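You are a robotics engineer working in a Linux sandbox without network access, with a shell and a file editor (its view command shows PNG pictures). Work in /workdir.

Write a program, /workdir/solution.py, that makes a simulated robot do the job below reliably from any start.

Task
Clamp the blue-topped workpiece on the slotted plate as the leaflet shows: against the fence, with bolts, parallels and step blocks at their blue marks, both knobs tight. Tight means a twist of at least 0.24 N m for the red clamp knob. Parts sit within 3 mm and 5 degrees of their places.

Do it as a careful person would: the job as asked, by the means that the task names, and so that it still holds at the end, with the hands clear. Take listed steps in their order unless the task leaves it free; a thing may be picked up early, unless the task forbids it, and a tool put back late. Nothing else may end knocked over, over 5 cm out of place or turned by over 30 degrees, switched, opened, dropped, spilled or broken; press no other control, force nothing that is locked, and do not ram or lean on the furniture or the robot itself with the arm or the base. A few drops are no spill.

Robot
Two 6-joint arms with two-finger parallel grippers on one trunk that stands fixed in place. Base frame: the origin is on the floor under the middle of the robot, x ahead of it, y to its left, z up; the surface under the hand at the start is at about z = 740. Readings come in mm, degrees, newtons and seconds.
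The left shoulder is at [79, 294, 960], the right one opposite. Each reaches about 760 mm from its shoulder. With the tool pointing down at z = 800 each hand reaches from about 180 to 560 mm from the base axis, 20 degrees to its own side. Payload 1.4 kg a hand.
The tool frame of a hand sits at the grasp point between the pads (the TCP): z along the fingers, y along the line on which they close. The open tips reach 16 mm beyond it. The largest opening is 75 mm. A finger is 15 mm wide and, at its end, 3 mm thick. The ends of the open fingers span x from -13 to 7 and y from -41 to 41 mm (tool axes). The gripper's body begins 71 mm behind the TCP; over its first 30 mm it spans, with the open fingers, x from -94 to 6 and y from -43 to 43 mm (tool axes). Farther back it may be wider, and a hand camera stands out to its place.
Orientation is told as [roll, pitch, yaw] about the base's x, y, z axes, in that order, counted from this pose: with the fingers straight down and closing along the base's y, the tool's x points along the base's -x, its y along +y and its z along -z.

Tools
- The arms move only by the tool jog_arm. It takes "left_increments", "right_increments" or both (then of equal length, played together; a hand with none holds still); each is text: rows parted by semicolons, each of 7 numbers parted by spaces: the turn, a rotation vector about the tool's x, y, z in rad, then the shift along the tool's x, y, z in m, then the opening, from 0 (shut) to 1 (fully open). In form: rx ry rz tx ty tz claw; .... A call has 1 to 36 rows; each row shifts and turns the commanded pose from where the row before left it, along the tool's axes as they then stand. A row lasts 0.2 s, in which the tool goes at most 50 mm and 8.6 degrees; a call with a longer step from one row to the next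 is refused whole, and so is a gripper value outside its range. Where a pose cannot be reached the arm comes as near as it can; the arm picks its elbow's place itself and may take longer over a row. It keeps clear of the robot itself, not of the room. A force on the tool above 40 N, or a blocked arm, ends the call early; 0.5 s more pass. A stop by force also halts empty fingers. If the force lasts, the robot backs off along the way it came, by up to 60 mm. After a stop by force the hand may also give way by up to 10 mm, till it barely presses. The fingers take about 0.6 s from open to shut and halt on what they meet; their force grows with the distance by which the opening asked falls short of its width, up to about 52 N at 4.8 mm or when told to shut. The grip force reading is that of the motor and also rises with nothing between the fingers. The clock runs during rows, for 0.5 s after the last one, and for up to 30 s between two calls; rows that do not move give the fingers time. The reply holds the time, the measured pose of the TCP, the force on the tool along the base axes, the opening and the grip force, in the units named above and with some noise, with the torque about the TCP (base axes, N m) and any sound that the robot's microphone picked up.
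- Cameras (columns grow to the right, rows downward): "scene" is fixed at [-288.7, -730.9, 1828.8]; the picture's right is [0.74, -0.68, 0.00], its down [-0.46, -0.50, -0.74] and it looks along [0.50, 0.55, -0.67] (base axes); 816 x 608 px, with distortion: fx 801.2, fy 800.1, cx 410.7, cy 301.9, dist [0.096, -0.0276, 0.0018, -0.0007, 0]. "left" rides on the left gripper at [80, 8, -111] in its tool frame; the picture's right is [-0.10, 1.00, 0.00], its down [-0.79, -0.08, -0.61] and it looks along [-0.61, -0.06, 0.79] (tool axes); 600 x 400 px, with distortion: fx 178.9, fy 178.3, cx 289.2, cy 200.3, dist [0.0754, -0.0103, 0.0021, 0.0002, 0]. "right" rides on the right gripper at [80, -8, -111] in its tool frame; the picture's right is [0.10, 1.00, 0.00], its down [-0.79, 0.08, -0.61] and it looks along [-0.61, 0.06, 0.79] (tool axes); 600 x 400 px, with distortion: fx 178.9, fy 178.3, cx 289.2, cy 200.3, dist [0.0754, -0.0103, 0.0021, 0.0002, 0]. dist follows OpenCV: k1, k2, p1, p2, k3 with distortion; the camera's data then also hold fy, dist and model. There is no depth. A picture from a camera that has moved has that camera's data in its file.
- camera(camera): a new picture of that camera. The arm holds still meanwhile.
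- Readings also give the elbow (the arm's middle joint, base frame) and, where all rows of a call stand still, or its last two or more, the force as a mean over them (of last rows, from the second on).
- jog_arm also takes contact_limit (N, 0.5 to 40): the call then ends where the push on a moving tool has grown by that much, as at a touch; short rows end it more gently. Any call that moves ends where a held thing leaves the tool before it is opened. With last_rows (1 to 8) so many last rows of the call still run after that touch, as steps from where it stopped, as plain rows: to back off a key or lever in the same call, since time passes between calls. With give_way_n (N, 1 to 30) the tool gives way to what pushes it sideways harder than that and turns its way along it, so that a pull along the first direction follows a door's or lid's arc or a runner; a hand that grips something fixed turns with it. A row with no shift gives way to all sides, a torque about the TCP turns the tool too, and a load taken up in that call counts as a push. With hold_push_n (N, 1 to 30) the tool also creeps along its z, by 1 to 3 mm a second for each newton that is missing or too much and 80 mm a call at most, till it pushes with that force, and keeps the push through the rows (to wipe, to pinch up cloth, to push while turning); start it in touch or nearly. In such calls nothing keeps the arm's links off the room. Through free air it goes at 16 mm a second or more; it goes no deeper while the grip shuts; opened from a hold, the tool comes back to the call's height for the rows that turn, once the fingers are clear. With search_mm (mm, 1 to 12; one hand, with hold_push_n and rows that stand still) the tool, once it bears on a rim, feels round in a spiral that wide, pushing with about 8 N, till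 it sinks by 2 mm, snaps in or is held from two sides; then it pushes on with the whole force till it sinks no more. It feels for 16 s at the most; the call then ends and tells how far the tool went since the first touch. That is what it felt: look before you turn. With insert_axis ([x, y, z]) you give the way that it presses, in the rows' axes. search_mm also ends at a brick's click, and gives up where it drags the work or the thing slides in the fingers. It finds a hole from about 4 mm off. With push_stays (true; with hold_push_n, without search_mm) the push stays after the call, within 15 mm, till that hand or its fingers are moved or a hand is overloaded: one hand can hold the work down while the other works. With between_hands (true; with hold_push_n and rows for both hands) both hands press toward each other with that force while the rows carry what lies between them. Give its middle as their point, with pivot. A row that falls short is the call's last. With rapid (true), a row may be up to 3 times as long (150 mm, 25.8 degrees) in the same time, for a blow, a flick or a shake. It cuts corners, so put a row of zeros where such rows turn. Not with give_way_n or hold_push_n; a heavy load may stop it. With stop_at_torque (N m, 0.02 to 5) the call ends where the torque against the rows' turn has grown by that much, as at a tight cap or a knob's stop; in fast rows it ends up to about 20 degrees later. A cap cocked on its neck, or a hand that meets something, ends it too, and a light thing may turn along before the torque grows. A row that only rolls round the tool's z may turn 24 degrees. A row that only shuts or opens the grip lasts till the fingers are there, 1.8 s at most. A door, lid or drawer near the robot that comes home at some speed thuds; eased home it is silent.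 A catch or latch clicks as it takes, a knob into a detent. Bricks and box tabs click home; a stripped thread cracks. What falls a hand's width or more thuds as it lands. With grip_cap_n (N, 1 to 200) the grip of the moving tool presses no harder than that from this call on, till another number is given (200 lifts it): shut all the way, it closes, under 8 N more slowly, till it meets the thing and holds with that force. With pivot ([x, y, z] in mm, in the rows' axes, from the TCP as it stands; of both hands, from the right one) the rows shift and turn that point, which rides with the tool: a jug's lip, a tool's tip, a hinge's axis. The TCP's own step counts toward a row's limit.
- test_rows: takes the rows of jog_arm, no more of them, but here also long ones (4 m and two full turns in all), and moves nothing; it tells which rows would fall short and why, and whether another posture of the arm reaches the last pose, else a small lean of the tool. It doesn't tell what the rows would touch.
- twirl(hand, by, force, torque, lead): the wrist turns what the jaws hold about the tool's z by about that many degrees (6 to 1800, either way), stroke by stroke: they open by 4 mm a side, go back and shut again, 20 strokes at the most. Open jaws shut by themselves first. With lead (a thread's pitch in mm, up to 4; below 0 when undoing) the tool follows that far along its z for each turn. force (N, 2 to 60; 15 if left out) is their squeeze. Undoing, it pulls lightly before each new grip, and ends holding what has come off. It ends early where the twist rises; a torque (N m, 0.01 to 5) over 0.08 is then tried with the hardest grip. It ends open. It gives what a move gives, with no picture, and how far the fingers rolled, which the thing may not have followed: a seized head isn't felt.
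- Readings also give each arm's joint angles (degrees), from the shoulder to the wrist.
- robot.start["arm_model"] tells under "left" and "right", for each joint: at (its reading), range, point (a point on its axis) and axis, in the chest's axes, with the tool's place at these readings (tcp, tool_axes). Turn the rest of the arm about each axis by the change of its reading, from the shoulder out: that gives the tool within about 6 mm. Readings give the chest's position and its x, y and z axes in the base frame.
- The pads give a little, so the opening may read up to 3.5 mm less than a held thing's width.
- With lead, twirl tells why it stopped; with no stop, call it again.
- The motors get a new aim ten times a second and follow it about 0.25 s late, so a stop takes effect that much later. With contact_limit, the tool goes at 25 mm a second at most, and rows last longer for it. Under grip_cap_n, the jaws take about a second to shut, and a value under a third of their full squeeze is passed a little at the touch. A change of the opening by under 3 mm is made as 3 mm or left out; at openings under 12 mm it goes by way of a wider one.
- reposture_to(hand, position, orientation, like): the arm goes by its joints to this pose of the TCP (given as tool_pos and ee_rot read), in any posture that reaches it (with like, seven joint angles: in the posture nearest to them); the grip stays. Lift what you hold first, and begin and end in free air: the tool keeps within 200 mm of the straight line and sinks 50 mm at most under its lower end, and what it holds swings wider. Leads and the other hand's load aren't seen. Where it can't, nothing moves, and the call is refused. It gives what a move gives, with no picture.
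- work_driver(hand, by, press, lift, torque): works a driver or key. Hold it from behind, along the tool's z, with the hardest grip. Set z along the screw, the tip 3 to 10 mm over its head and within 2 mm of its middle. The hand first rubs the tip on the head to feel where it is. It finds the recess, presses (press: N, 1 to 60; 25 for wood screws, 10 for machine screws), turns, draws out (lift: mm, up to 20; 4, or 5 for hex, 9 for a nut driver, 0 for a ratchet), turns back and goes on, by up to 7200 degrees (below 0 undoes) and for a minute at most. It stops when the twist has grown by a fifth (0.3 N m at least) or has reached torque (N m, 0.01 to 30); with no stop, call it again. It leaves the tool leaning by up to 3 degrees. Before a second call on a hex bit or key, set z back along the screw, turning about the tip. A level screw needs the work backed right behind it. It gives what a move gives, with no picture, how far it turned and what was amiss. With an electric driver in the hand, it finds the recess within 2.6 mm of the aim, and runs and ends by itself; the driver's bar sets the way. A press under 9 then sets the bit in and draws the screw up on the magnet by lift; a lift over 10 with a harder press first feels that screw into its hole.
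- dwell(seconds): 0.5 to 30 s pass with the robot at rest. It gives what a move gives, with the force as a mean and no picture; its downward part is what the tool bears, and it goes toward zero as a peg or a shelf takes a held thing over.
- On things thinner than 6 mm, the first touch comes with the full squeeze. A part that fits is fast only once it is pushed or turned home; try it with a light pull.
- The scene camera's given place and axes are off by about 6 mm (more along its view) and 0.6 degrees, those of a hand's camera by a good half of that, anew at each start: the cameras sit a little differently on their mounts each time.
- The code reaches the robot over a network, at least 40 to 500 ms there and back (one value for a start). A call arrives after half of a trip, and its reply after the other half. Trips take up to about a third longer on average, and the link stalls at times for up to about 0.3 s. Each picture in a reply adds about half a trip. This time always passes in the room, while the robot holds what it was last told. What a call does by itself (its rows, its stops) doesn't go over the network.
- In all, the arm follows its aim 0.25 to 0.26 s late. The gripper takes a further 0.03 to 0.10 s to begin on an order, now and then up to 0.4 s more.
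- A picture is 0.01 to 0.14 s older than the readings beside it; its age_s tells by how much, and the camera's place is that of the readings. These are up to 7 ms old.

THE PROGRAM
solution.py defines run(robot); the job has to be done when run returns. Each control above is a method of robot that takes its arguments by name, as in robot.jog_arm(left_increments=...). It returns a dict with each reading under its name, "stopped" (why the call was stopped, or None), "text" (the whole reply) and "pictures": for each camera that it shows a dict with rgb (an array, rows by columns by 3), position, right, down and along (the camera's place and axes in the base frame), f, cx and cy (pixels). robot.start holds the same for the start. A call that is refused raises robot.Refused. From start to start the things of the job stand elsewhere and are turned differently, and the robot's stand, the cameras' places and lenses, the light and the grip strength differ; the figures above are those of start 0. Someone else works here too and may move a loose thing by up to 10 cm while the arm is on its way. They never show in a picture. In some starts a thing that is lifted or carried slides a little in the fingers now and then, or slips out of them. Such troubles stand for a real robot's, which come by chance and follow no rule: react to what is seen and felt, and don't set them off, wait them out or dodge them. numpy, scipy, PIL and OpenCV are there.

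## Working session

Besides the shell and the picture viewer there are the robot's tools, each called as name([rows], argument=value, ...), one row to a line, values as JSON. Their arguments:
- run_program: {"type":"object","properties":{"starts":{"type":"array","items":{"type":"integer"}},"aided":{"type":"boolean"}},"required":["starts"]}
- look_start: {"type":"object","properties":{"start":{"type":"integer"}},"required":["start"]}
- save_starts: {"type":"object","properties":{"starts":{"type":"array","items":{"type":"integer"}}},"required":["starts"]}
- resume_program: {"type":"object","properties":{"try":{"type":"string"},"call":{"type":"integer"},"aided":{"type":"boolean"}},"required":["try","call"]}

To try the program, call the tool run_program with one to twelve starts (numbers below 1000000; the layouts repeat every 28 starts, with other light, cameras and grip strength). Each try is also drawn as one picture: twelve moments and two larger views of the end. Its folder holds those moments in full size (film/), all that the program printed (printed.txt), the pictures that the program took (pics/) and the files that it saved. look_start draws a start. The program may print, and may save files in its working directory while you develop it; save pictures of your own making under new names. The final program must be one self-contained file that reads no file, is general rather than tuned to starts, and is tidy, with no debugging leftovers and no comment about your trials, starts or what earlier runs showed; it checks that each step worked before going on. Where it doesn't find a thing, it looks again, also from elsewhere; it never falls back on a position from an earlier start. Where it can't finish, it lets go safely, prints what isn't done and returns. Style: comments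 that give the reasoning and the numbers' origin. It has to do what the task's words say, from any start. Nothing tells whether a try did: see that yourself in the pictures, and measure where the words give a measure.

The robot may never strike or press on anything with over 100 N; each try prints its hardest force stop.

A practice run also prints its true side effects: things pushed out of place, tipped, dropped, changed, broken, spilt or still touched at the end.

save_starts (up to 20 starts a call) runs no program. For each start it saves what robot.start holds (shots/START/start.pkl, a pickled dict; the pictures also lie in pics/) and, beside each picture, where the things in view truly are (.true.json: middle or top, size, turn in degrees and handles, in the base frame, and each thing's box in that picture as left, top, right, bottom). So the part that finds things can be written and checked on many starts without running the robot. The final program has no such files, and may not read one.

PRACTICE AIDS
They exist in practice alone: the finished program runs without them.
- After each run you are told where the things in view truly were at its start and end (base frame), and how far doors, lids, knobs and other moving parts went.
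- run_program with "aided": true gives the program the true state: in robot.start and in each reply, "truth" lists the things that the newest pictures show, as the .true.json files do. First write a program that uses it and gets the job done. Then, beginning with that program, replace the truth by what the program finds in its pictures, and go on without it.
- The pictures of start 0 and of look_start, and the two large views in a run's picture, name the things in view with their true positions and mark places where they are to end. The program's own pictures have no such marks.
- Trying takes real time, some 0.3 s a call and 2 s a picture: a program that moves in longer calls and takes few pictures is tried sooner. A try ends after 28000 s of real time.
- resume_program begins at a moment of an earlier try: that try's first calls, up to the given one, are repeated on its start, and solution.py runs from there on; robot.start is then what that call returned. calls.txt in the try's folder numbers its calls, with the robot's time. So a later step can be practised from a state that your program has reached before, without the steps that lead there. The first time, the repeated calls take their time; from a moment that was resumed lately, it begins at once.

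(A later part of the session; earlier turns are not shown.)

```bash
cd /workdir && cat src/10_geometry.py src/20_solids.py src/30_models.py
```

```text
import contextlib
import functools

import cv2
import numpy as np
from scipy.spatial import ConvexHull
from scipy.spatial.transform import Rotation

# ---------------------------------------------------------------- rigid motions
# A pose is a 4 x 4 matrix; lengths are in mm and angles in degrees throughout.

X, Y, Z = 0, 1, 2


def shift(x=0.0, y=0.0, z=0.0):
    pose = np.eye(4)
    pose[:3, 3] = x, y, z
    return pose


def turn(axis, degrees):
    """Rotation about a coordinate axis; an array of angles gives an array of poses."""
    a = np.radians(degrees)
    pose = np.zeros(np.shape(a) + (4, 4)) + np.eye(4)
    i, j = (axis + 1) % 3, (axis + 2) % 3
    pose[..., i, i] = pose[..., j, j] = np.cos(a)
    pose[..., j, i], pose[..., i, j] = np.sin(a), -np.sin(a)
    return pose


def twist(step):
    """The pose of a shift (first three numbers) and a rotation vector (last three)."""
    pose = shift(*step[:3])
    pose[:3, :3] = cv2.Rodrigues(np.radians(np.array(step[3:], float)))[0]
    return pose


def untwist(pose):
    angles = Rotation.from_matrix(pose[..., :3, :3]).as_rotvec(degrees=True)
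    return np.concatenate([pose[..., :3, 3], angles], -1)


inv = np.linalg.inv
norm = np.linalg.norm


def apply(pose, points):
    return points @ np.swapaxes(pose[..., :3, :3], -1, -2) + pose[..., None, :3, 3]


def unit(vectors):
    return vectors / (norm(vectors, axis=-1, keepdims=True) + 1e-12)


def grid(*axes):
    """All combinations of the given values, one to a row."""
    return np.stack(np.meshgrid(*axes, indexing="ij"), -1).reshape(-1, len(axes)).astype(float)


# ---------------------------------------------------------------- arm kinematics
# Link lengths and joint ranges are those of robot.start["arm_model"]. `side` is +1 for the
# left arm and -1 for its mirror image, the right one. The third of the seven joints in the
# readings is a dummy and is left out.

SHOULDER = np.array([60.0, 300.0, 960.0])
UPPER_ARM, FOREARM, ELBOW_OFFSET, SHOULDER_OFFSET = 264.0, 245.0, 60.0, 20.0
WRIST, HAND, TCP_OFFSET = 73.9, 166.4, 44.0
JOINT_MIN = np.array([-148.0, -88.0, 15.0, -88.0, 2.0, -118.0])
JOINT_MAX = np.array([173.0, 118.0, 175.0, 88.0, 178.0, 118.0])
FINGERS_DOWN = turn(Y, 180)


def forward(q, side):
    """The tool's pose in the base frame for the joint angles q[..., 6]."""
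    return (shift(*SHOULDER * [1, side, 1]) @ turn(Z, -side * q[..., 0]) @ shift(SHOULDER_OFFSET)
            @ turn(Y, q[..., 1]) @ shift(z=UPPER_ARM)
            @ turn(Y, q[..., 2]) @ shift(-ELBOW_OFFSET, 0, FOREARM)
            @ turn(Y, q[..., 3]) @ shift(z=WRIST)
            @ turn(X, -side * (q[..., 4] - 90)) @ turn(Z, -side * q[..., 5])
            @ shift(TCP_OFFSET, 0, HAND))


def backward(pose, side):
    """Joint angles (elbow up) for tool poses; NaN where the arm is too short."""
    wrist = (pose @ [-TCP_OFFSET, 0, -HAND, 1])[..., :3] - SHOULDER * [1, side, 1]
    azimuth = np.degrees(np.arctan2(wrist[..., 1], wrist[..., 0]))
    m = turn(Z, -azimuth) @ pose
    pitch = np.arctan2(m[..., 0, 2], m[..., 2, 2]) % (2 * np.pi)
    out = np.hypot(wrist[..., 0], wrist[..., 1]) - SHOULDER_OFFSET - WRIST * np.sin(pitch)
    up = wrist[..., 2] - WRIST * np.cos(pitch)
    lower = np.hypot(FOREARM, ELBOW_OFFSET)
    cos = (out ** 2 + up ** 2 - UPPER_ARM ** 2 - lower ** 2) / (2 * UPPER_ARM * lower)
    bend = np.arccos(np.where(abs(cos) <= 1, cos, np.nan))
    lift = np.arctan2(out, up) - np.arctan2(lower * np.sin(bend), UPPER_ARM + lower * cos)
    elbow = bend + np.arctan2(ELBOW_OFFSET, FOREARM)
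    rest = np.degrees([lift, elbow, pitch - lift - elbow,
                       np.pi / 2 + side * np.arcsin(m[..., 1, 2].clip(-1, 1)),
                       -side * np.arctan2(m[..., 1, 0], m[..., 1, 1])])
    return np.stack([-side * azimuth, *rest], -1)


def joint_room(q):
    """Degrees to the nearest joint limit; negative where the pose is out of reach."""
    return np.nan_to_num(np.minimum(q - JOINT_MIN, JOINT_MAX - q).min(-1), nan=-99.0)


def jacobian(function, x, step=1e-3):
    """Derivative of a pose by the numbers x, as twists in the pose's own axes."""
    home = inv(function(x))
    return untwist(np.array([home @ function(x + e) for e in np.eye(len(x)) * step])).T / step


# ---------------------------------------------------------------- shapes

def box(x0, x1, y0, y1, z0, z1):
    return grid([x0, x1], [y0, y1], [z0, z1])


def circle(radius, z, x=0.0, y=0.0, sides=20):
    """Corners of a level polygon, counter-clockwise."""
    a = np.arange(sides) * 2 * np.pi / sides
    return np.c_[x + radius * np.cos(a), y + radius * np.sin(a), np.full(sides, z)]


def rod(radius, z0, z1, x=0.0, y=0.0, sides=20):
    return np.vstack([circle(radius, z, x, y, sides) for z in (z0, z1)])


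def along(a, b, spacing):
    """Evenly spread points between a and b, without the ends."""
    count = max(1, round(norm(b - a) / spacing))
    return a + (b - a) * (np.arange(count)[:, None] + 0.5) / count


class Marks:
    """Points along lines that show in a picture, with each line's direction.

    `tint` is the colour by which the left side of a line outshines its right side (zero: any
    difference will do); where `stroke` is set, it is that of a drawn line over its ground.
    """

    def __init__(self, spacing=3.0):
        self.spacing = spacing
        self.rows = np.zeros((0, 10))

    def add(self, corners, tint=(0, 0, 0), stroke=False, closed=False):
        corners = np.array(corners, float)
        corners = np.pad(corners, ((0, 0), (0, 3 - corners.shape[1])))
        ends = np.roll(corners, -1, 0) if closed else corners[1:]
        for a, b in zip(corners, ends):
            rows = [[*point, *unit(b - a), *tint, stroke] for point in along(a, b, self.spacing)]
            self.rows = np.vstack([self.rows, rows])
        return self

    def edges(self, eye):
        return self.rows, np.ones(len(self.rows), bool)


class Solid:
    """A union of convex pieces, each given by its corners."""

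    def __init__(self, *pieces, marks=None):
        self.pieces = pieces
        self.corners = np.vstack(pieces)
        self.middle = (self.corners.min(0) + self.corners.max(0)) / 2
        self.radius = norm(self.corners - self.middle, axis=1).max()
        self.marks = (marks or Marks()).rows
        hulls = [ConvexHull(piece) for piece in pieces]
        faces = [np.unique(hull.equations.round(5), axis=0) for hull in hulls]
        most = max(len(f) for f in faces)
        self.planes = np.array([np.resize(f, (most, 4)) for f in faces])
        self.creases = self.exposed_creases(hulls)

    def exposed_creases(self, hulls):
        """Rows of point, direction and both face normals, for creases on the union's outside."""
        rows = []
        for hull in hulls:
            for i, neighbours in enumerate(hull.neighbors):
                for j in neighbours[neighbours > i]:
                    n1, n2 = hull.equations[[i, j], :3]
                    if n1 @ n2 < 0.999:
                        a, b = hull.points[np.intersect1d(*hull.simplices[[i, j]])]
                        rows += [[*p, *unit(b - a), *n1, *n2] for p in along(a, b, 2.0)]
        rows = np.array(rows)
        points, n1, n2 = rows[:, :3], rows[:, 6:9], rows[:, 9:]
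        exposed = [self.distance(points + 0.3 * unit(a - b) + 0.1 * a) > 0.02
                   for a, b in ((n1, n2), (n2, n1))]
        return rows[exposed[0] & exposed[1]]

    def plane_distances(self, points):
        """Indexed by piece, plane and point."""
        planes = self.planes.astype(np.float32)
        return planes[..., :3] @ points.T.astype(np.float32) + planes[..., 3:]

    def distance(self, points):
        """Roughly how far points lie outside (negative: inside)."""
        return self.plane_distances(points).max(1).min(0)

    def hides(self, points, eye):
        """Which points have this solid between themselves and the eye."""
        near, far = self.plane_distances(points), self.plane_distances(eye[None])
        with np.errstate(divide="ignore", invalid="ignore"):
            cross = near / (near - far)
        enter = np.where(near > 0, np.where(far < near, cross, 2), 0).max(1)
        leave = np.where((near <= 0) & (far > 0), cross, 1).min(1)
        return (enter < leave).any(0)

    def edges(self, eye):
        """The edge points that face the eye (rows as in Marks), and which of them are sure to
        show: the outline and the marks."""
        points, n1, n2 = self.creases[:, :3], self.creases[:, 6:9], self.creases[:, 9:]
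        front1, front2 = (((eye - points) * n).sum(1) > 0 for n in (n1, n2))
        outline = front1 != front2
        keep = outline | (front1 & ((n1 * n2).sum(1) < 0.75))
        rows = np.vstack([np.pad(self.creases[keep, :6], ((0, 0), (0, 4))), self.marks])
        outline = np.r_[outline[keep], np.ones(len(self.marks), bool)]
        lifted = np.vstack([points[keep] + 0.15 * unit(n1 + n2)[keep],
                            self.marks[:, :3] + 0.3 * unit(eye - self.marks[:, :3])])
        seen = ~self.hides(lifted, eye)
        return rows[seen], outline[seen]

    def skin(self, spacing):
        """Points on all faces, about `spacing` apart."""
        points = []
        for piece in self.pieces:
            for a, b, c in piece[ConvexHull(piece).simplices]:
                count = int(max(norm(b - a), norm(c - a), norm(c - b)) / spacing) + 2
                w = grid(*[np.linspace(0, 1, count)] * 2)
                w = w[w.sum(1) < 1.001]
                points.append(a + w @ [b - a, c - a])
        points = np.vstack(points)
        points = points[np.argsort(-norm(points - self.middle, axis=1))]
        return points[np.unique((points / spacing).round(), axis=0, return_index=True)[1]]


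# ---------------------------------------------------------------- the hand
# Tool frame. The finger's outline was triangulated from the hand camera at several openings;
# the body's box is the one in the robot's description, with 4 mm to spare.

MAX_OPENING = 75.0
FINGER_FRONT, FINGER_TIP, FINGER_END = 6.4, 16.0, -7.0
CAMERA_MOUNT = {1: twist([80.3, 7.9, -110.85, -28.46, -31.33, 91.74]),
                -1: twist([80.3, -7.9, -110.85, -30.54, -27.70, 81.10])}


def finger_solid(margin):
    """The finger on the +y side, with its pad in the plane y = 0."""
    sections = [box(back - margin, FINGER_FRONT + margin, -margin, thickness + margin, z, z)
                for z, back, thickness in ((FINGER_TIP + margin, FINGER_END, 2.6), (8, -11, 3.9),
                                           (-12, -29.5, 7.5), (-72, -88, 32))]
    return Solid(*[np.vstack(pair) for pair in zip(sections, sections[1:])])


def finger_marks(opening):
    """The fingers' outline as the hand's camera sees it."""
    front = FINGER_FRONT
    lines = ([(front, 3.13, 12), (front, 7.47, -12.2), (front, 16.64, -34), (front, 24.05, -52)],
             [(-10.9, 0, 8), (-17.1, 0, 1), (-34, 1.2, -17)],
             [(front, 0.2, 14.6), (front, 2.1, 14.6)])
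    marks = Marks(1.2)
    for line in lines:
        for side in (1, -1):
            marks.add((np.array(line) + [0, opening / 2, 0]) * [1, side, 1])
    return marks


FINGER_SHADOW = finger_solid(1.2)
MIRROR = np.diag([1.0, -1, 1, 1])
BODY = Solid(box(-98, 10, -52, 52, -105, -58), rod(38, -250, -105, x=-TCP_OFFSET, sides=12))


# Points that stand for the hand in collision checks. The camera is a 26 mm cube on a stalk.
FINGER_SKIN = np.vstack([(skin := finger_solid(0).skin(2.5))[skin[:, 2] > -8],
                         (skin := finger_solid(0).skin(4.5))[skin[:, 2] <= -8]])
BODY_SKIN = np.vstack([
    Solid(box(-94, 8, -48, 48, -100, -60)).skin(14),
    Solid(box(66, 102, -24, 24, -134, -94)).skin(12),
    along(np.array([70, 0, -108]), np.array([-10, 0, -140]), 10),
    circle(75, -190, x=-TCP_OFFSET, sides=12)])


def hand_blockers(tool, opening):
    return [(FINGER_SHADOW, tool @ shift(y=opening / 2)), (BODY, tool),
            (FINGER_SHADOW, tool @ MIRROR @ shift(y=opening / 2))]


# ---------------------------------------------------------------- the plate
# The plate's frame is the world frame: origin in the middle of its top, x away from the robot,
# y to the left along the slots. All sizes were measured in close pictures.

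TABLE, TABLE_FRONT, TABLE_LEFT, TABLE_RIGHT = -30.2, -195.0, 335.0, -480.0
SLOT_HALF, SLOT_PITCH, LAND_END = 4.8, 48.0, 102.0
RIM_X, RIM_Y, RIM_WIDTH = 62.0, 134.0, 8.0
BOLT_Y, FENCE_X, PIN_Y, PARALLEL_Y = 43.0, 32.0, 18.0, 20.0
SLOT_FLOOR = -13.5


def plate_marks():
    metal, rim, blue_line, blue_fill = (0, 1, 0), (0, 0, 1), (-0.5, -0.5, 1), (-0.5, -0.5, 1)
    s, p, e, x, y, w = SLOT_HALF, SLOT_PITCH, LAND_END, RIM_X, RIM_Y, RIM_WIDTH
    marks = Marks()
    for near, far in ((s, p - s), (s - p, -s)):
        marks.add([(near, -e), (far, -e), (far, e), (near, e)], metal, closed=True)
    half = [(p + s, e), (p + s, -e), (x, -e), (x, -y), (-x, -y), (-x, -e)]
    marks.add(half + [(-a, -b) for a, b in half], metal, closed=True)
    marks.add(np.array([(-1, -1), (1, -1), (1, 1), (-1, 1)]) * (x + w, y + w), rim, closed=True)
    for end in (1, -1):
        marks.add(circle(4.1, 0, FENCE_X, end * PIN_Y, 12)[::-1], metal, closed=True)
        marks.add([(-7.5, end * BOLT_Y), (-17, end * BOLT_Y + 4), (-17, end * BOLT_Y - 4)],
                  blue_fill, closed=True)
        a, b = end * (PARALLEL_Y - 6.5), end * (PARALLEL_Y + 6.5)
        strokes = [[(s + 1, a), (24, a), (24, b), (s + 1, b)]]
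        strokes += [[(-s - 1, k), (s + 1 - p, k)] for k in (a, b)]
        strokes += [np.array([(s + 1, 53.6), (14, 53.6), (14, e - 2)]) * (k, end) for k in (1, -1)]
        for stroke in strokes:
            marks.add(stroke, blue_line, stroke=True)
    return marks


PLATE_MARKS = plate_marks()
```

```bash
cd /workdir && cat src/35_parts.py src/80_planner.py
```

```text
# ---------------------------------------------------------------- colours
# Pictures are compared with the table's brown: `red` and `blue` are the logarithms of these
# channels over the green one, `light` is that of green, and all three are zero on the table.
# Each paint tells from 0 to 1 how well a colour fits; the ramps lie between the measured
# colours of table and parts.

def log_colour(rgb):
    r, g, b = np.moveaxis(np.log(rgb + 4), -1, 0)
    return np.stack([r - g, b - g, g], -1)


def ramp(value, low, high):
    return ((value - low) / (high - low)).clip(0, 1)


def grey(red, blue, light):
    return ramp(blue - red, 0.12, 0.3) * ramp(blue, 0.7, 0.45) * ramp(red, -0.5, -0.38)


def black(red, blue, light):
    shade = ramp(light, -0.7, -1.0) * ramp(red, 0.3, 0.15) * ramp(red, -0.5, -0.38)
    return np.maximum(grey(red, blue, light) * ramp(light, 0.3, -0.1), shade)


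def steel(red, blue, light):
    return grey(red, blue, light) * ramp(light, -0.25, 0.05)


def bright_steel(red, blue, light):
    return steel(red, blue, light) * ramp(blue - red, 0.24, 0.36)


def blue_or_steel(red, blue, light):
    return np.maximum(ramp(blue, 0.35, 0.6), 0.7 * steel(red, blue, light))


def knob_red(red, blue, light):
    return ramp(red, 0.2, 0.45)


def fence_green(red, blue, light):
    return ramp(red, -0.3, -0.42) * ramp(blue, 0.4, 0.25)


def not_table(red, blue, light):
    return ramp(np.hypot(red, blue) + ramp(abs(light), 0.8, 1.2), 0.14, 0.24)


# ---------------------------------------------------------------- the parts
# A part's frame has its origin in the middle of its foot and z up, as it is built in.
# All sizes were measured in close pictures.

def turns(count):
    return turn(Z, np.arange(count) * 360 / count)


class Pinch:
    """Two opposite faces: `frame` lies midway with y across them, `faces` are (x0, x1, z0, z1)."""

    def __init__(self, frame, width, *faces):
        self.frame, self.width, self.faces = frame, width, np.array(faces, float)


class Kind:
    """What all parts of one sort share.

    `symmetry` lists the poses that leave it the same and `rests` its other stable attitudes.
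    `painted` are the pieces that show in its `paint`; bare steel mirrors the table in its
    sides, so where none are given only the face that lies uppermost counts. `shiny` are bright
    pieces that tell its ends apart.
    """

    def __init__(self, name, solid, paint, painted, symmetry, rests, pinches, shiny=()):
        self.name, self.solid, self.paint, self.painted = name, solid, paint, painted
        self.symmetry, self.pinches, self.shiny = symmetry, pinches, shiny
        self.round = len(symmetry) >= 8  # its turn about its own axis does not matter
        self.skin = solid.skin(4)
        self.rests = [self.set_down(rest) for rest in [np.eye(4)] + rests]

    def set_down(self, attitude):
        """The attitude with its lowest point at z = 0 and its middle over the origin."""
        x, y, _ = apply(attitude, self.solid.middle[None])[0]
        return shift(-x, -y, -apply(attitude, self.solid.corners)[:, 2].min()) @ attitude

    def patch(self, pose):
        if self.painted:
            return self.painted
        height = apply(pose, self.solid.corners)[:, 2]
        return [self.solid.corners[height > np.median(height)]]

    def middle(self, pose):
        return (pose @ np.r_[self.solid.middle, 1])[..., :3]

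    def gap(self, pose, other):
        """The least twist, about the part's middle, from `pose` to `other` or its equals."""
        centre = shift(*self.solid.middle)
        gaps = untwist(inv(pose @ centre) @ other @ self.symmetry @ centre)
        return gaps[norm(gaps, axis=1).argmin()] * [1, 1, 1, 1, 1, not self.round]


class Thing:
    def __init__(self, kind, pose=None):
        self.kind, self.pose = kind, pose  # no pose: it is not found, or it is in a hand
        self.goal = None

    @property
    def middle(self):
        return self.kind.middle(self.pose)

    def overlaps(self, other):
        """Whether another part, as it was sighted, would reach well into this one."""
        depth = self.kind.solid.distance(apply(inv(self.pose) @ other.pose, other.kind.skin))
        return (depth < -2).mean() > 0.04 or norm(self.middle - other.middle) < 9


ACROSS_X, ACROSS_Y, ACROSS_Z = turn(Z, 90), np.eye(4), turn(X, 90)
WHITE = np.array([0.33, 0.33, 0.33])


def workpiece():
    marks = Marks().add(circle(1, 20, sides=4) @ [[29.2, 24.2, 0], [-29.2, 24.2, 0], [0, 0, 1]],
                        (-0.5, -0.5, 1), closed=True)
    for line in ([(-27, 0, 20), (27, 0, 20)], [(0, -22, 20), (0, 22, 20)]):
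        marks.add(line, (0.5, 0.5, 0), stroke=True)
    return Kind("workpiece", Solid(box(-30, 30, -25, 25, 0, 20), marks=marks), blue_or_steel, None,
                turns(2), [turn(X, 90), turn(Y, 90), turn(X, 180)],
                [Pinch(ACROSS_Y, 50, (-30, 30, 0, 20)), Pinch(ACROSS_X, 60, (-25, 25, 0, 20)),
                 Pinch(shift(z=10) @ ACROSS_Z, 20, (-30, 30, -25, 25))])


def parallel():
    over = shift(z=16) @ turn(X, 180)
    return Kind("parallel", Solid(box(-5, 5, -35, 35, 0, 16)), steel, None,
                np.vstack([turns(2), turns(2) @ over]), [turn(Y, 90), turn(X, 90)],
                [Pinch(ACROSS_X, 10, (-35, 35, 0, 16)),
                 Pinch(shift(z=8) @ ACROSS_Z, 16, (-5, 5, -35, 35))])


def step_block():
    steps = [(9 * i - 22.5, 22.5, 9 * i, 9 * i + 9) for i in range(5)]
    slabs = [box(x0, x1, -12.5, 12.5, z0, z1) for x0, x1, z0, z1 in steps]
    lengthwise = [Pinch(shift((x0 + x1) / 2) @ ACROSS_X, x1 - x0, (-12.5, 12.5, z0, z1))
                  for x0, x1, z0, z1 in steps[2:]]
    # Lying on its back, the block has the same shape as standing.
    on_back = shift(z=22.5) @ twist(np.r_[0, 0, 0, unit(np.array([1, 0, -1])) * 180]) @ shift(z=-22.5)
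    return Kind("step block", Solid(*slabs), black, slabs, np.array([np.eye(4), on_back]),
                [turn(X, 90), turn(Y, -135)], [Pinch(ACROSS_Y, 25, *steps), *lengthwise])


def strap():
    nose = np.vstack([box(-35, -21, -12, 12, 0, 5), box(-27, -21, -12, 12, 10, 10)])
    pieces = [nose, box(5, 35, -12, 12, 0, 10), box(-21, 5, 4.75, 12, 0, 10),
              box(-21, 5, -12, -4.75, 0, 10)]
    return Kind("strap", Solid(*pieces), black, pieces, turns(1),
                [turn(X, 180), turn(X, 90), turn(X, -90), turn(Y, 90)],
                [Pinch(ACROSS_Y, 24, (-30, 35, 0, 10)),
                 Pinch(shift(z=5) @ ACROSS_Z, 10, (5, 35, -12, 12))])


def fence():
    body = box(-28, 28, -7, 7, 10, 38)
    pins = [np.vstack([circle(2.6, 0, x, sides=12), rod(3.9, 1.5, 10, x, sides=12)])
            for x in (-PIN_Y, PIN_Y)]
    return Kind("fence", Solid(body, *pins), fence_green, [body], turns(2),
                [turn(X, 90), turn(Y, 90), turn(X, 180)],
                [Pinch(ACROSS_Y, 14, (-28, 28, 10, 38)), Pinch(ACROSS_X, 56, (-7, 7, 10, 38))], pins)


def bolt():
    head = box(-11, 11, -8.5, 8.5, 0, 5.5)
    shank = np.vstack([rod(4, 5.5, 77, sides=12), circle(3, 78, sides=12)])
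    thread = Marks(1.5).add(circle(4.1, 48, sides=12), WHITE, closed=True)
    return Kind("bolt", Solid(head, shank, marks=thread), black, [head, rod(4, 5.5, 48)], turns(2),
                [turn(X, 93.6), turn(Y, 95.6)],
                [Pinch(frame, 8, (-3, 3, 12, 72)) for frame in turns(8)[:4]], [rod(4, 48, 78)])


def washer():
    hole = Marks(1.5).add(circle(4.5, 4), closed=True).add(circle(4.5, 0), closed=True)
    over = shift(z=4) @ turn(X, 180)
    return Kind("washer", Solid(rod(11, 0, 4, sides=24), marks=hole), bright_steel, None,
                np.vstack([turns(24), turns(24) @ over]), [], [Pinch(ACROSS_Y, 22, (-4, 4, 0, 4))])


def knob():
    half = np.array([(16, 0.6), (15.1, 2.2), (12.9, 5.35)])
    outline = np.vstack([half * signs for signs in grid([1, -1], [1, -1])])
    pair = np.vstack([np.c_[outline * scale, np.full(len(outline), z)]
                      for scale, z in ((1, 8), (1, 18.5), (0.91, 20))])
    lobes = list(apply(turns(8)[:4], pair))
    marks = Marks(1.5).add(circle(7, 20), (0, 0.5, 0.5), closed=True)
    marks.add(circle(4, 20), -WHITE, closed=True).add(circle(4, 0), WHITE, closed=True)
    flat = turn(Z, 22.5)
    return Kind("knob", Solid(*lobes, rod(9, 0, 8), marks=marks), knob_red, lobes, turns(8),
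                [turn(X, 180), turn(X, 90) @ flat, turn(X, 54) @ flat],
                [Pinch(flat, 29.8, (-6, 6, 8, 18.5))])


def bearing_cap():
    """Another job's part, which is easily taken for the fence."""
    body, holes = box(-28, 28, -8.5, 8.5, 0, 12), Marks(1.5)
    for x in (-20, 20):
        holes.add(circle(3, 12, x, sides=12), -WHITE, closed=True)
    return Kind("bearing cap", Solid(body, marks=holes), fence_green, [body], turns(2), [], [])


WORKPIECE, PARALLEL, BLOCK, STRAP = workpiece(), parallel(), step_block(), strap()
FENCE, BOLT, WASHER, KNOB, CAP = fence(), bolt(), washer(), knob(), bearing_cap()


# ---------------------------------------------------------------- fixtures

def kit_board():
    """The wooden board with sockets for the bolts, sleeves, and pegs for the washers."""
    pieces = [box(-150, 150, -62, 62, 0, 8)]
    for side in (1, -1):
        for wall in (box(-13.3, -9.3, -16, 16, 8, 20), box(-9.3, 9.3, -16, -12, 8, 20)):
            pieces += list(apply(shift(110, 34 * side) @ turns(2), wall))
        pieces += [rod(8.5, 8, 20, 35, 18 * side, 8), rod(7, 8, 17, -40, 34 * side, 8)]
    return Solid(*pieces)


def slotted_plate():
    half = [box(-70, 70, RIM_Y, 142, SLOT_FLOOR, 0), box(RIM_X, 70, -RIM_Y, RIM_Y, SLOT_FLOOR, 0),
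            box(SLOT_HALF, RIM_X, -LAND_END, LAND_END, SLOT_FLOOR, 0),
            box(-17, 17, 142, 172, TABLE, -10)]  # the last is the tab that holds it to the table
    return Solid(box(-70, 70, -142, 142, TABLE, SLOT_FLOOR),
                 *[piece for original in half for piece in apply(turns(2), original)])


BOARD = kit_board()
BOARD_PLACES = {BOLT: [shift(110, y, 8) @ turn(Z, 90) for y in (34, -34)],
                WASHER: [shift(-40, y, 17) for y in (34, -34)]}
# The leaflet leans back by 30 degrees on a wedge; it is given 6 mm to spare.
LEAFLET = Solid(np.vstack([box(-6, 175, -224, 224, 0, 0), box(150, 175, -224, 224, 275, 275)]))
# Until the bench is surveyed, the hands keep out of the room in which the leaflet may stand,
# and above the bolts, which are the tallest parts.
LEAFLET_ZONE = Solid(LEAFLET.corners * [1, 1.3, 1] + [175, -20, TABLE])
TALL_ZONE = Solid(box(TABLE_FRONT, 330, TABLE_RIGHT, TABLE_LEFT, TABLE, TABLE + 86))
BEAM = Solid(box(-150, 150, -410, 410, 700, 900))  # it carries the arms; base frame
PLATE = slotted_plate()


# ---------------------------------------------------------------- planning grasps

def on_finger(points, margin):
    """Which points (tool frame) lie within the finger's outline, seen along the closing axis."""
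    x, z = points[..., X], points[..., Z]
    back = np.interp(z, [-72, -12, 8, FINGER_TIP], [-88, -29.5, -11, FINGER_END])
    return (z < FINGER_TIP + margin) & (x < FINGER_FRONT + margin) & (x > back - margin)


@functools.cache
class Grasps:
    """The ways to hold a kind of part: tool poses in the part's frame, widths and costs."""

    CELL = 1.5
    PAD = (points := grid(np.arange(-30, 7, CELL), [0], np.arange(15.25, -8, -CELL)))[on_finger(points, 0)]

    def __init__(self, kind):
        found = [self.sample(kind, pinch, angle)
                 for pinch in kind.pinches for angle in np.arange(0, 360, 7.5)]
        self.tools, self.widths, self.costs = (np.concatenate(column) for column in zip(*found))

    def sample(self, kind, pinch, angle):
        """The grasps of a pair of faces whose fingers point one way."""
        corners = np.vstack([box(x0, x1, 0, 0, z0, z1) for x0, x1, z0, z1 in pinch.faces])
        local = apply(turn(Y, -angle), corners)
        low, size = local.min(0), np.ptp(local, axis=0)
        depths = np.unique(np.minimum([6, 9, 13, 18, 26, 36, 48, size[Z] - 1.2], size[Z] + 3))
        side = np.clip(size[X] / 2 - 5, 0, 21)
        aside = low[X] + size[X] / 2 + np.linspace(-side, side, 2 * round(side / 7) + 1)
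        tools = np.array([turn(Y, angle) @ shift(x, 0, low[Z] + depth - FINGER_TIP) @ flip
                          for x in aside for depth in depths for flip in turns(2)])
        pad = apply(tools, self.PAD)
        x, z = pad[..., X, None], pad[..., Z, None]
        x0, x1, z0, z1 = pinch.faces.T
        touch = ((x > x0) & (x < x1) & (z > z0) & (z < z1)).any(-1)
        area = touch.sum(1) * self.CELL ** 2 + 1e-6
        centre = (touch[..., None] * pad).sum(1) * self.CELL ** 2 / area[:, None]
        skin = apply(inv(pinch.frame), kind.skin)
        lever = norm((centre - skin.mean(0))[:, ::2], axis=1)
        # The part must stay out of the palm, and its wider places away from the fingers.
        held = apply(inv(tools), skin)
        wider = abs(skin[:, Y]) > pinch.width / 2 + 0.3
        fits = (held[..., Z].min(1) > -52) & ~on_finger(held[:, wider], 1.5).any(1) & (area > 20)
        costs = 50 / np.minimum(area, 160) + lever / 18 + pinch.width ** 2 / 9000
        return pinch.frame @ tools[fits], np.full(fits.sum(), pinch.width), costs[fits]


class Stop:
    """Somewhere a part is taken from or brought to, with what each grasp costs there.

    `poses` are equally good poses of the part. From each it must also be able to make the
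    `moves` (motions in the world frame), and `wish` may add a cost for the tool's poses.
    """

    SPARE = 3.5  # mm between a pad and the part as the fingers come and go

    def __init__(self, rig, kind, poses, relief, moves=(), wish=None):
        self.rig, self.kind, self.poses, self.relief = rig, kind, poses, relief
        self.grasps = Grasps(kind)
        self.moves = [np.eye(4), *moves]
        tools = poses[:, None] @ self.grasps.tools
        # With a level closing axis the fingers can come and go straight down and up.
        sound = (tools[..., Z, Z] < -0.42) & (abs(tools[..., Z, Y]) < 0.3)
        tools = tools[sound]
        tilt = np.degrees(np.arccos(-tools[:, Z, Z].clip(-1, 1)))
        self.costs = np.full((2,) + sound.shape, np.inf)
        for costs, arm in zip(self.costs, rig.arms):
            reach = np.max([comfort(arm.joints(move @ tools))
                            for move in [*self.moves, shift(z=45)]], 0)
            costs[sound] = reach + (wish(tools) if wish else (tilt / 40) ** 2)
        self.checked = ~np.isfinite(self.costs).any(0)

    def check(self, grasps):
        """Add the cost of tight room to these grasps; that is too slow to do for all."""
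        i, j = np.nonzero(~self.checked[:, grasps])
        j = grasps[j]
        self.checked[i, j] = True
        tools = self.poses[i] @ self.grasps.tools[j]
        opening = np.minimum(self.grasps.widths[j] + 2 * self.SPARE, MAX_OPENING)
        room = np.min([self.relief.hand_room(move @ tools, opening, 0.7) for move in self.moves], 0)
        tips = FINGER_SKIN[::12] + opening[:, None, None] * [0, 0.5, 0]
        litter = self.rig.bench.in_litter(apply(tools, np.hstack([tips, tips * [1, -1, 1]])))
        self.costs[:, i, j] += np.where(room < 0, np.inf, 2.5 / (room.clip(0) + 1) + litter / 4)


class Move:
    """The cheapest way to take a part from one stop to another in one grasp."""

    def __init__(self, origin, target):
        self.target, grasps = target, origin.grasps
        while True:
            costs = grasps.costs + origin.costs.min(1) + target.costs.min(1)
            best = np.argsort(costs.min(0))[:200]
            arm, self.grasp = costs[:, best[0]].argmin(), best[0]
            self.cost = costs[arm, self.grasp]
            if np.isinf(self.cost) or all(stop.checked[:, self.grasp].all() for stop in (origin, target)):
                break
            for stop in (origin, target):
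                stop.check(best[np.isfinite(costs.min(0)[best])])
        self.arm, self.width = origin.rig.arms[arm], grasps.widths[self.grasp]
        self.hold = inv(grasps.tools[self.grasp])
        # The poses of the part, among its equals, that the grasp is meant for.
        self.start, self.end = (stop.poses[stop.costs[arm, :, self.grasp].argmin()]
                                for stop in (origin, target))


def flips_needed(kind, attitudes):
    """How many times a part in each attitude has to be put down to get upright.

    One grasp turns it by up to a right angle, about a closing axis that is level.
    """
    axes = np.vstack([(kind.symmetry @ pinch.frame)[:, :3, Y] for pinch in kind.pinches])
    ups = [(attitude @ kind.symmetry)[:, Z, :3] for attitude in [*kind.rests, *attitudes]]

    def linked(a, b):
        level = (abs(a @ axes.T) < 0.3)[:, None] & (abs(b @ axes.T) < 0.3)
        return (level.any(-1) & (a @ b.T > -0.05)).any()

    counts = [0 if up[:, Z].max() > 0.95 else 9 for up in ups]
    for _ in kind.rests:
        counts = [min([count] + [counts[i] + 1 for i in range(len(kind.rests)) if linked(up, ups[i])])
                  for count, up in zip(counts, ups)]
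    return counts[len(kind.rests):]


def resting_stops(rig, thing, rest, relief):
    """Stops on free spots of the table: where both arms reach best, and near the thing."""
    spots, room = rig.bench.free_spots(thing)
    far = np.max([norm((spots - arm.shoulder)[:, :2], axis=1) for arm in rig.arms], 0)
    chosen = []
    for distance in (far, far, far, norm(spots - thing.middle, axis=1)):
        cost = distance / 60 - np.minimum(room, 70) / 15
        cost += sum(10 * (norm(spots - spot, axis=1) < 70) for spot in chosen)
        chosen.append(spots[cost.argmin()])
    alike = ((rest @ thing.kind.symmetry @ inv(rest))[:, Z, Z] > 0.99).sum()
    return [Stop(rig, thing.kind, shift(*spot) @ turn(Z, heading) @ rest @ thing.kind.symmetry, relief)
            for spot in chosen for heading in np.arange(0, 360 / alike, 30)]


def plan(rig, thing, target):
    """The next move towards the target: straight there, or by way of a spot on the table."""
    kind, relief = thing.kind, target.relief
    origin = Stop(rig, kind, thing.pose @ kind.symmetry, relief)
    direct = Move(origin, target)
    if direct.cost < 6.5:
        return direct
    options = [(direct.cost, direct)]
    now, *later = flips_needed(kind, [thing.pose, *kind.rests])
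    for rest, flips in zip(kind.rests, later):
        if flips == max(now - 1, 0):
            for stop in resting_stops(rig, thing, rest, relief):
                first = Move(origin, stop)
                if first.cost < min(cost for cost, _ in options):
                    onward = Move(stop, target).cost
                    # Where it cannot go on at once, a spot open to many grasps is best.
                    spare = 30 - 10 * np.isfinite(stop.costs).any(1).mean()
                    options.append((first.cost + min(onward, spare), first))
    cost, move = min(options, key=lambda option: option[0])
    if np.isinf(cost):
        raise Mishap(f"no grasp brings a {kind.name} any nearer to its place")
    return move
```

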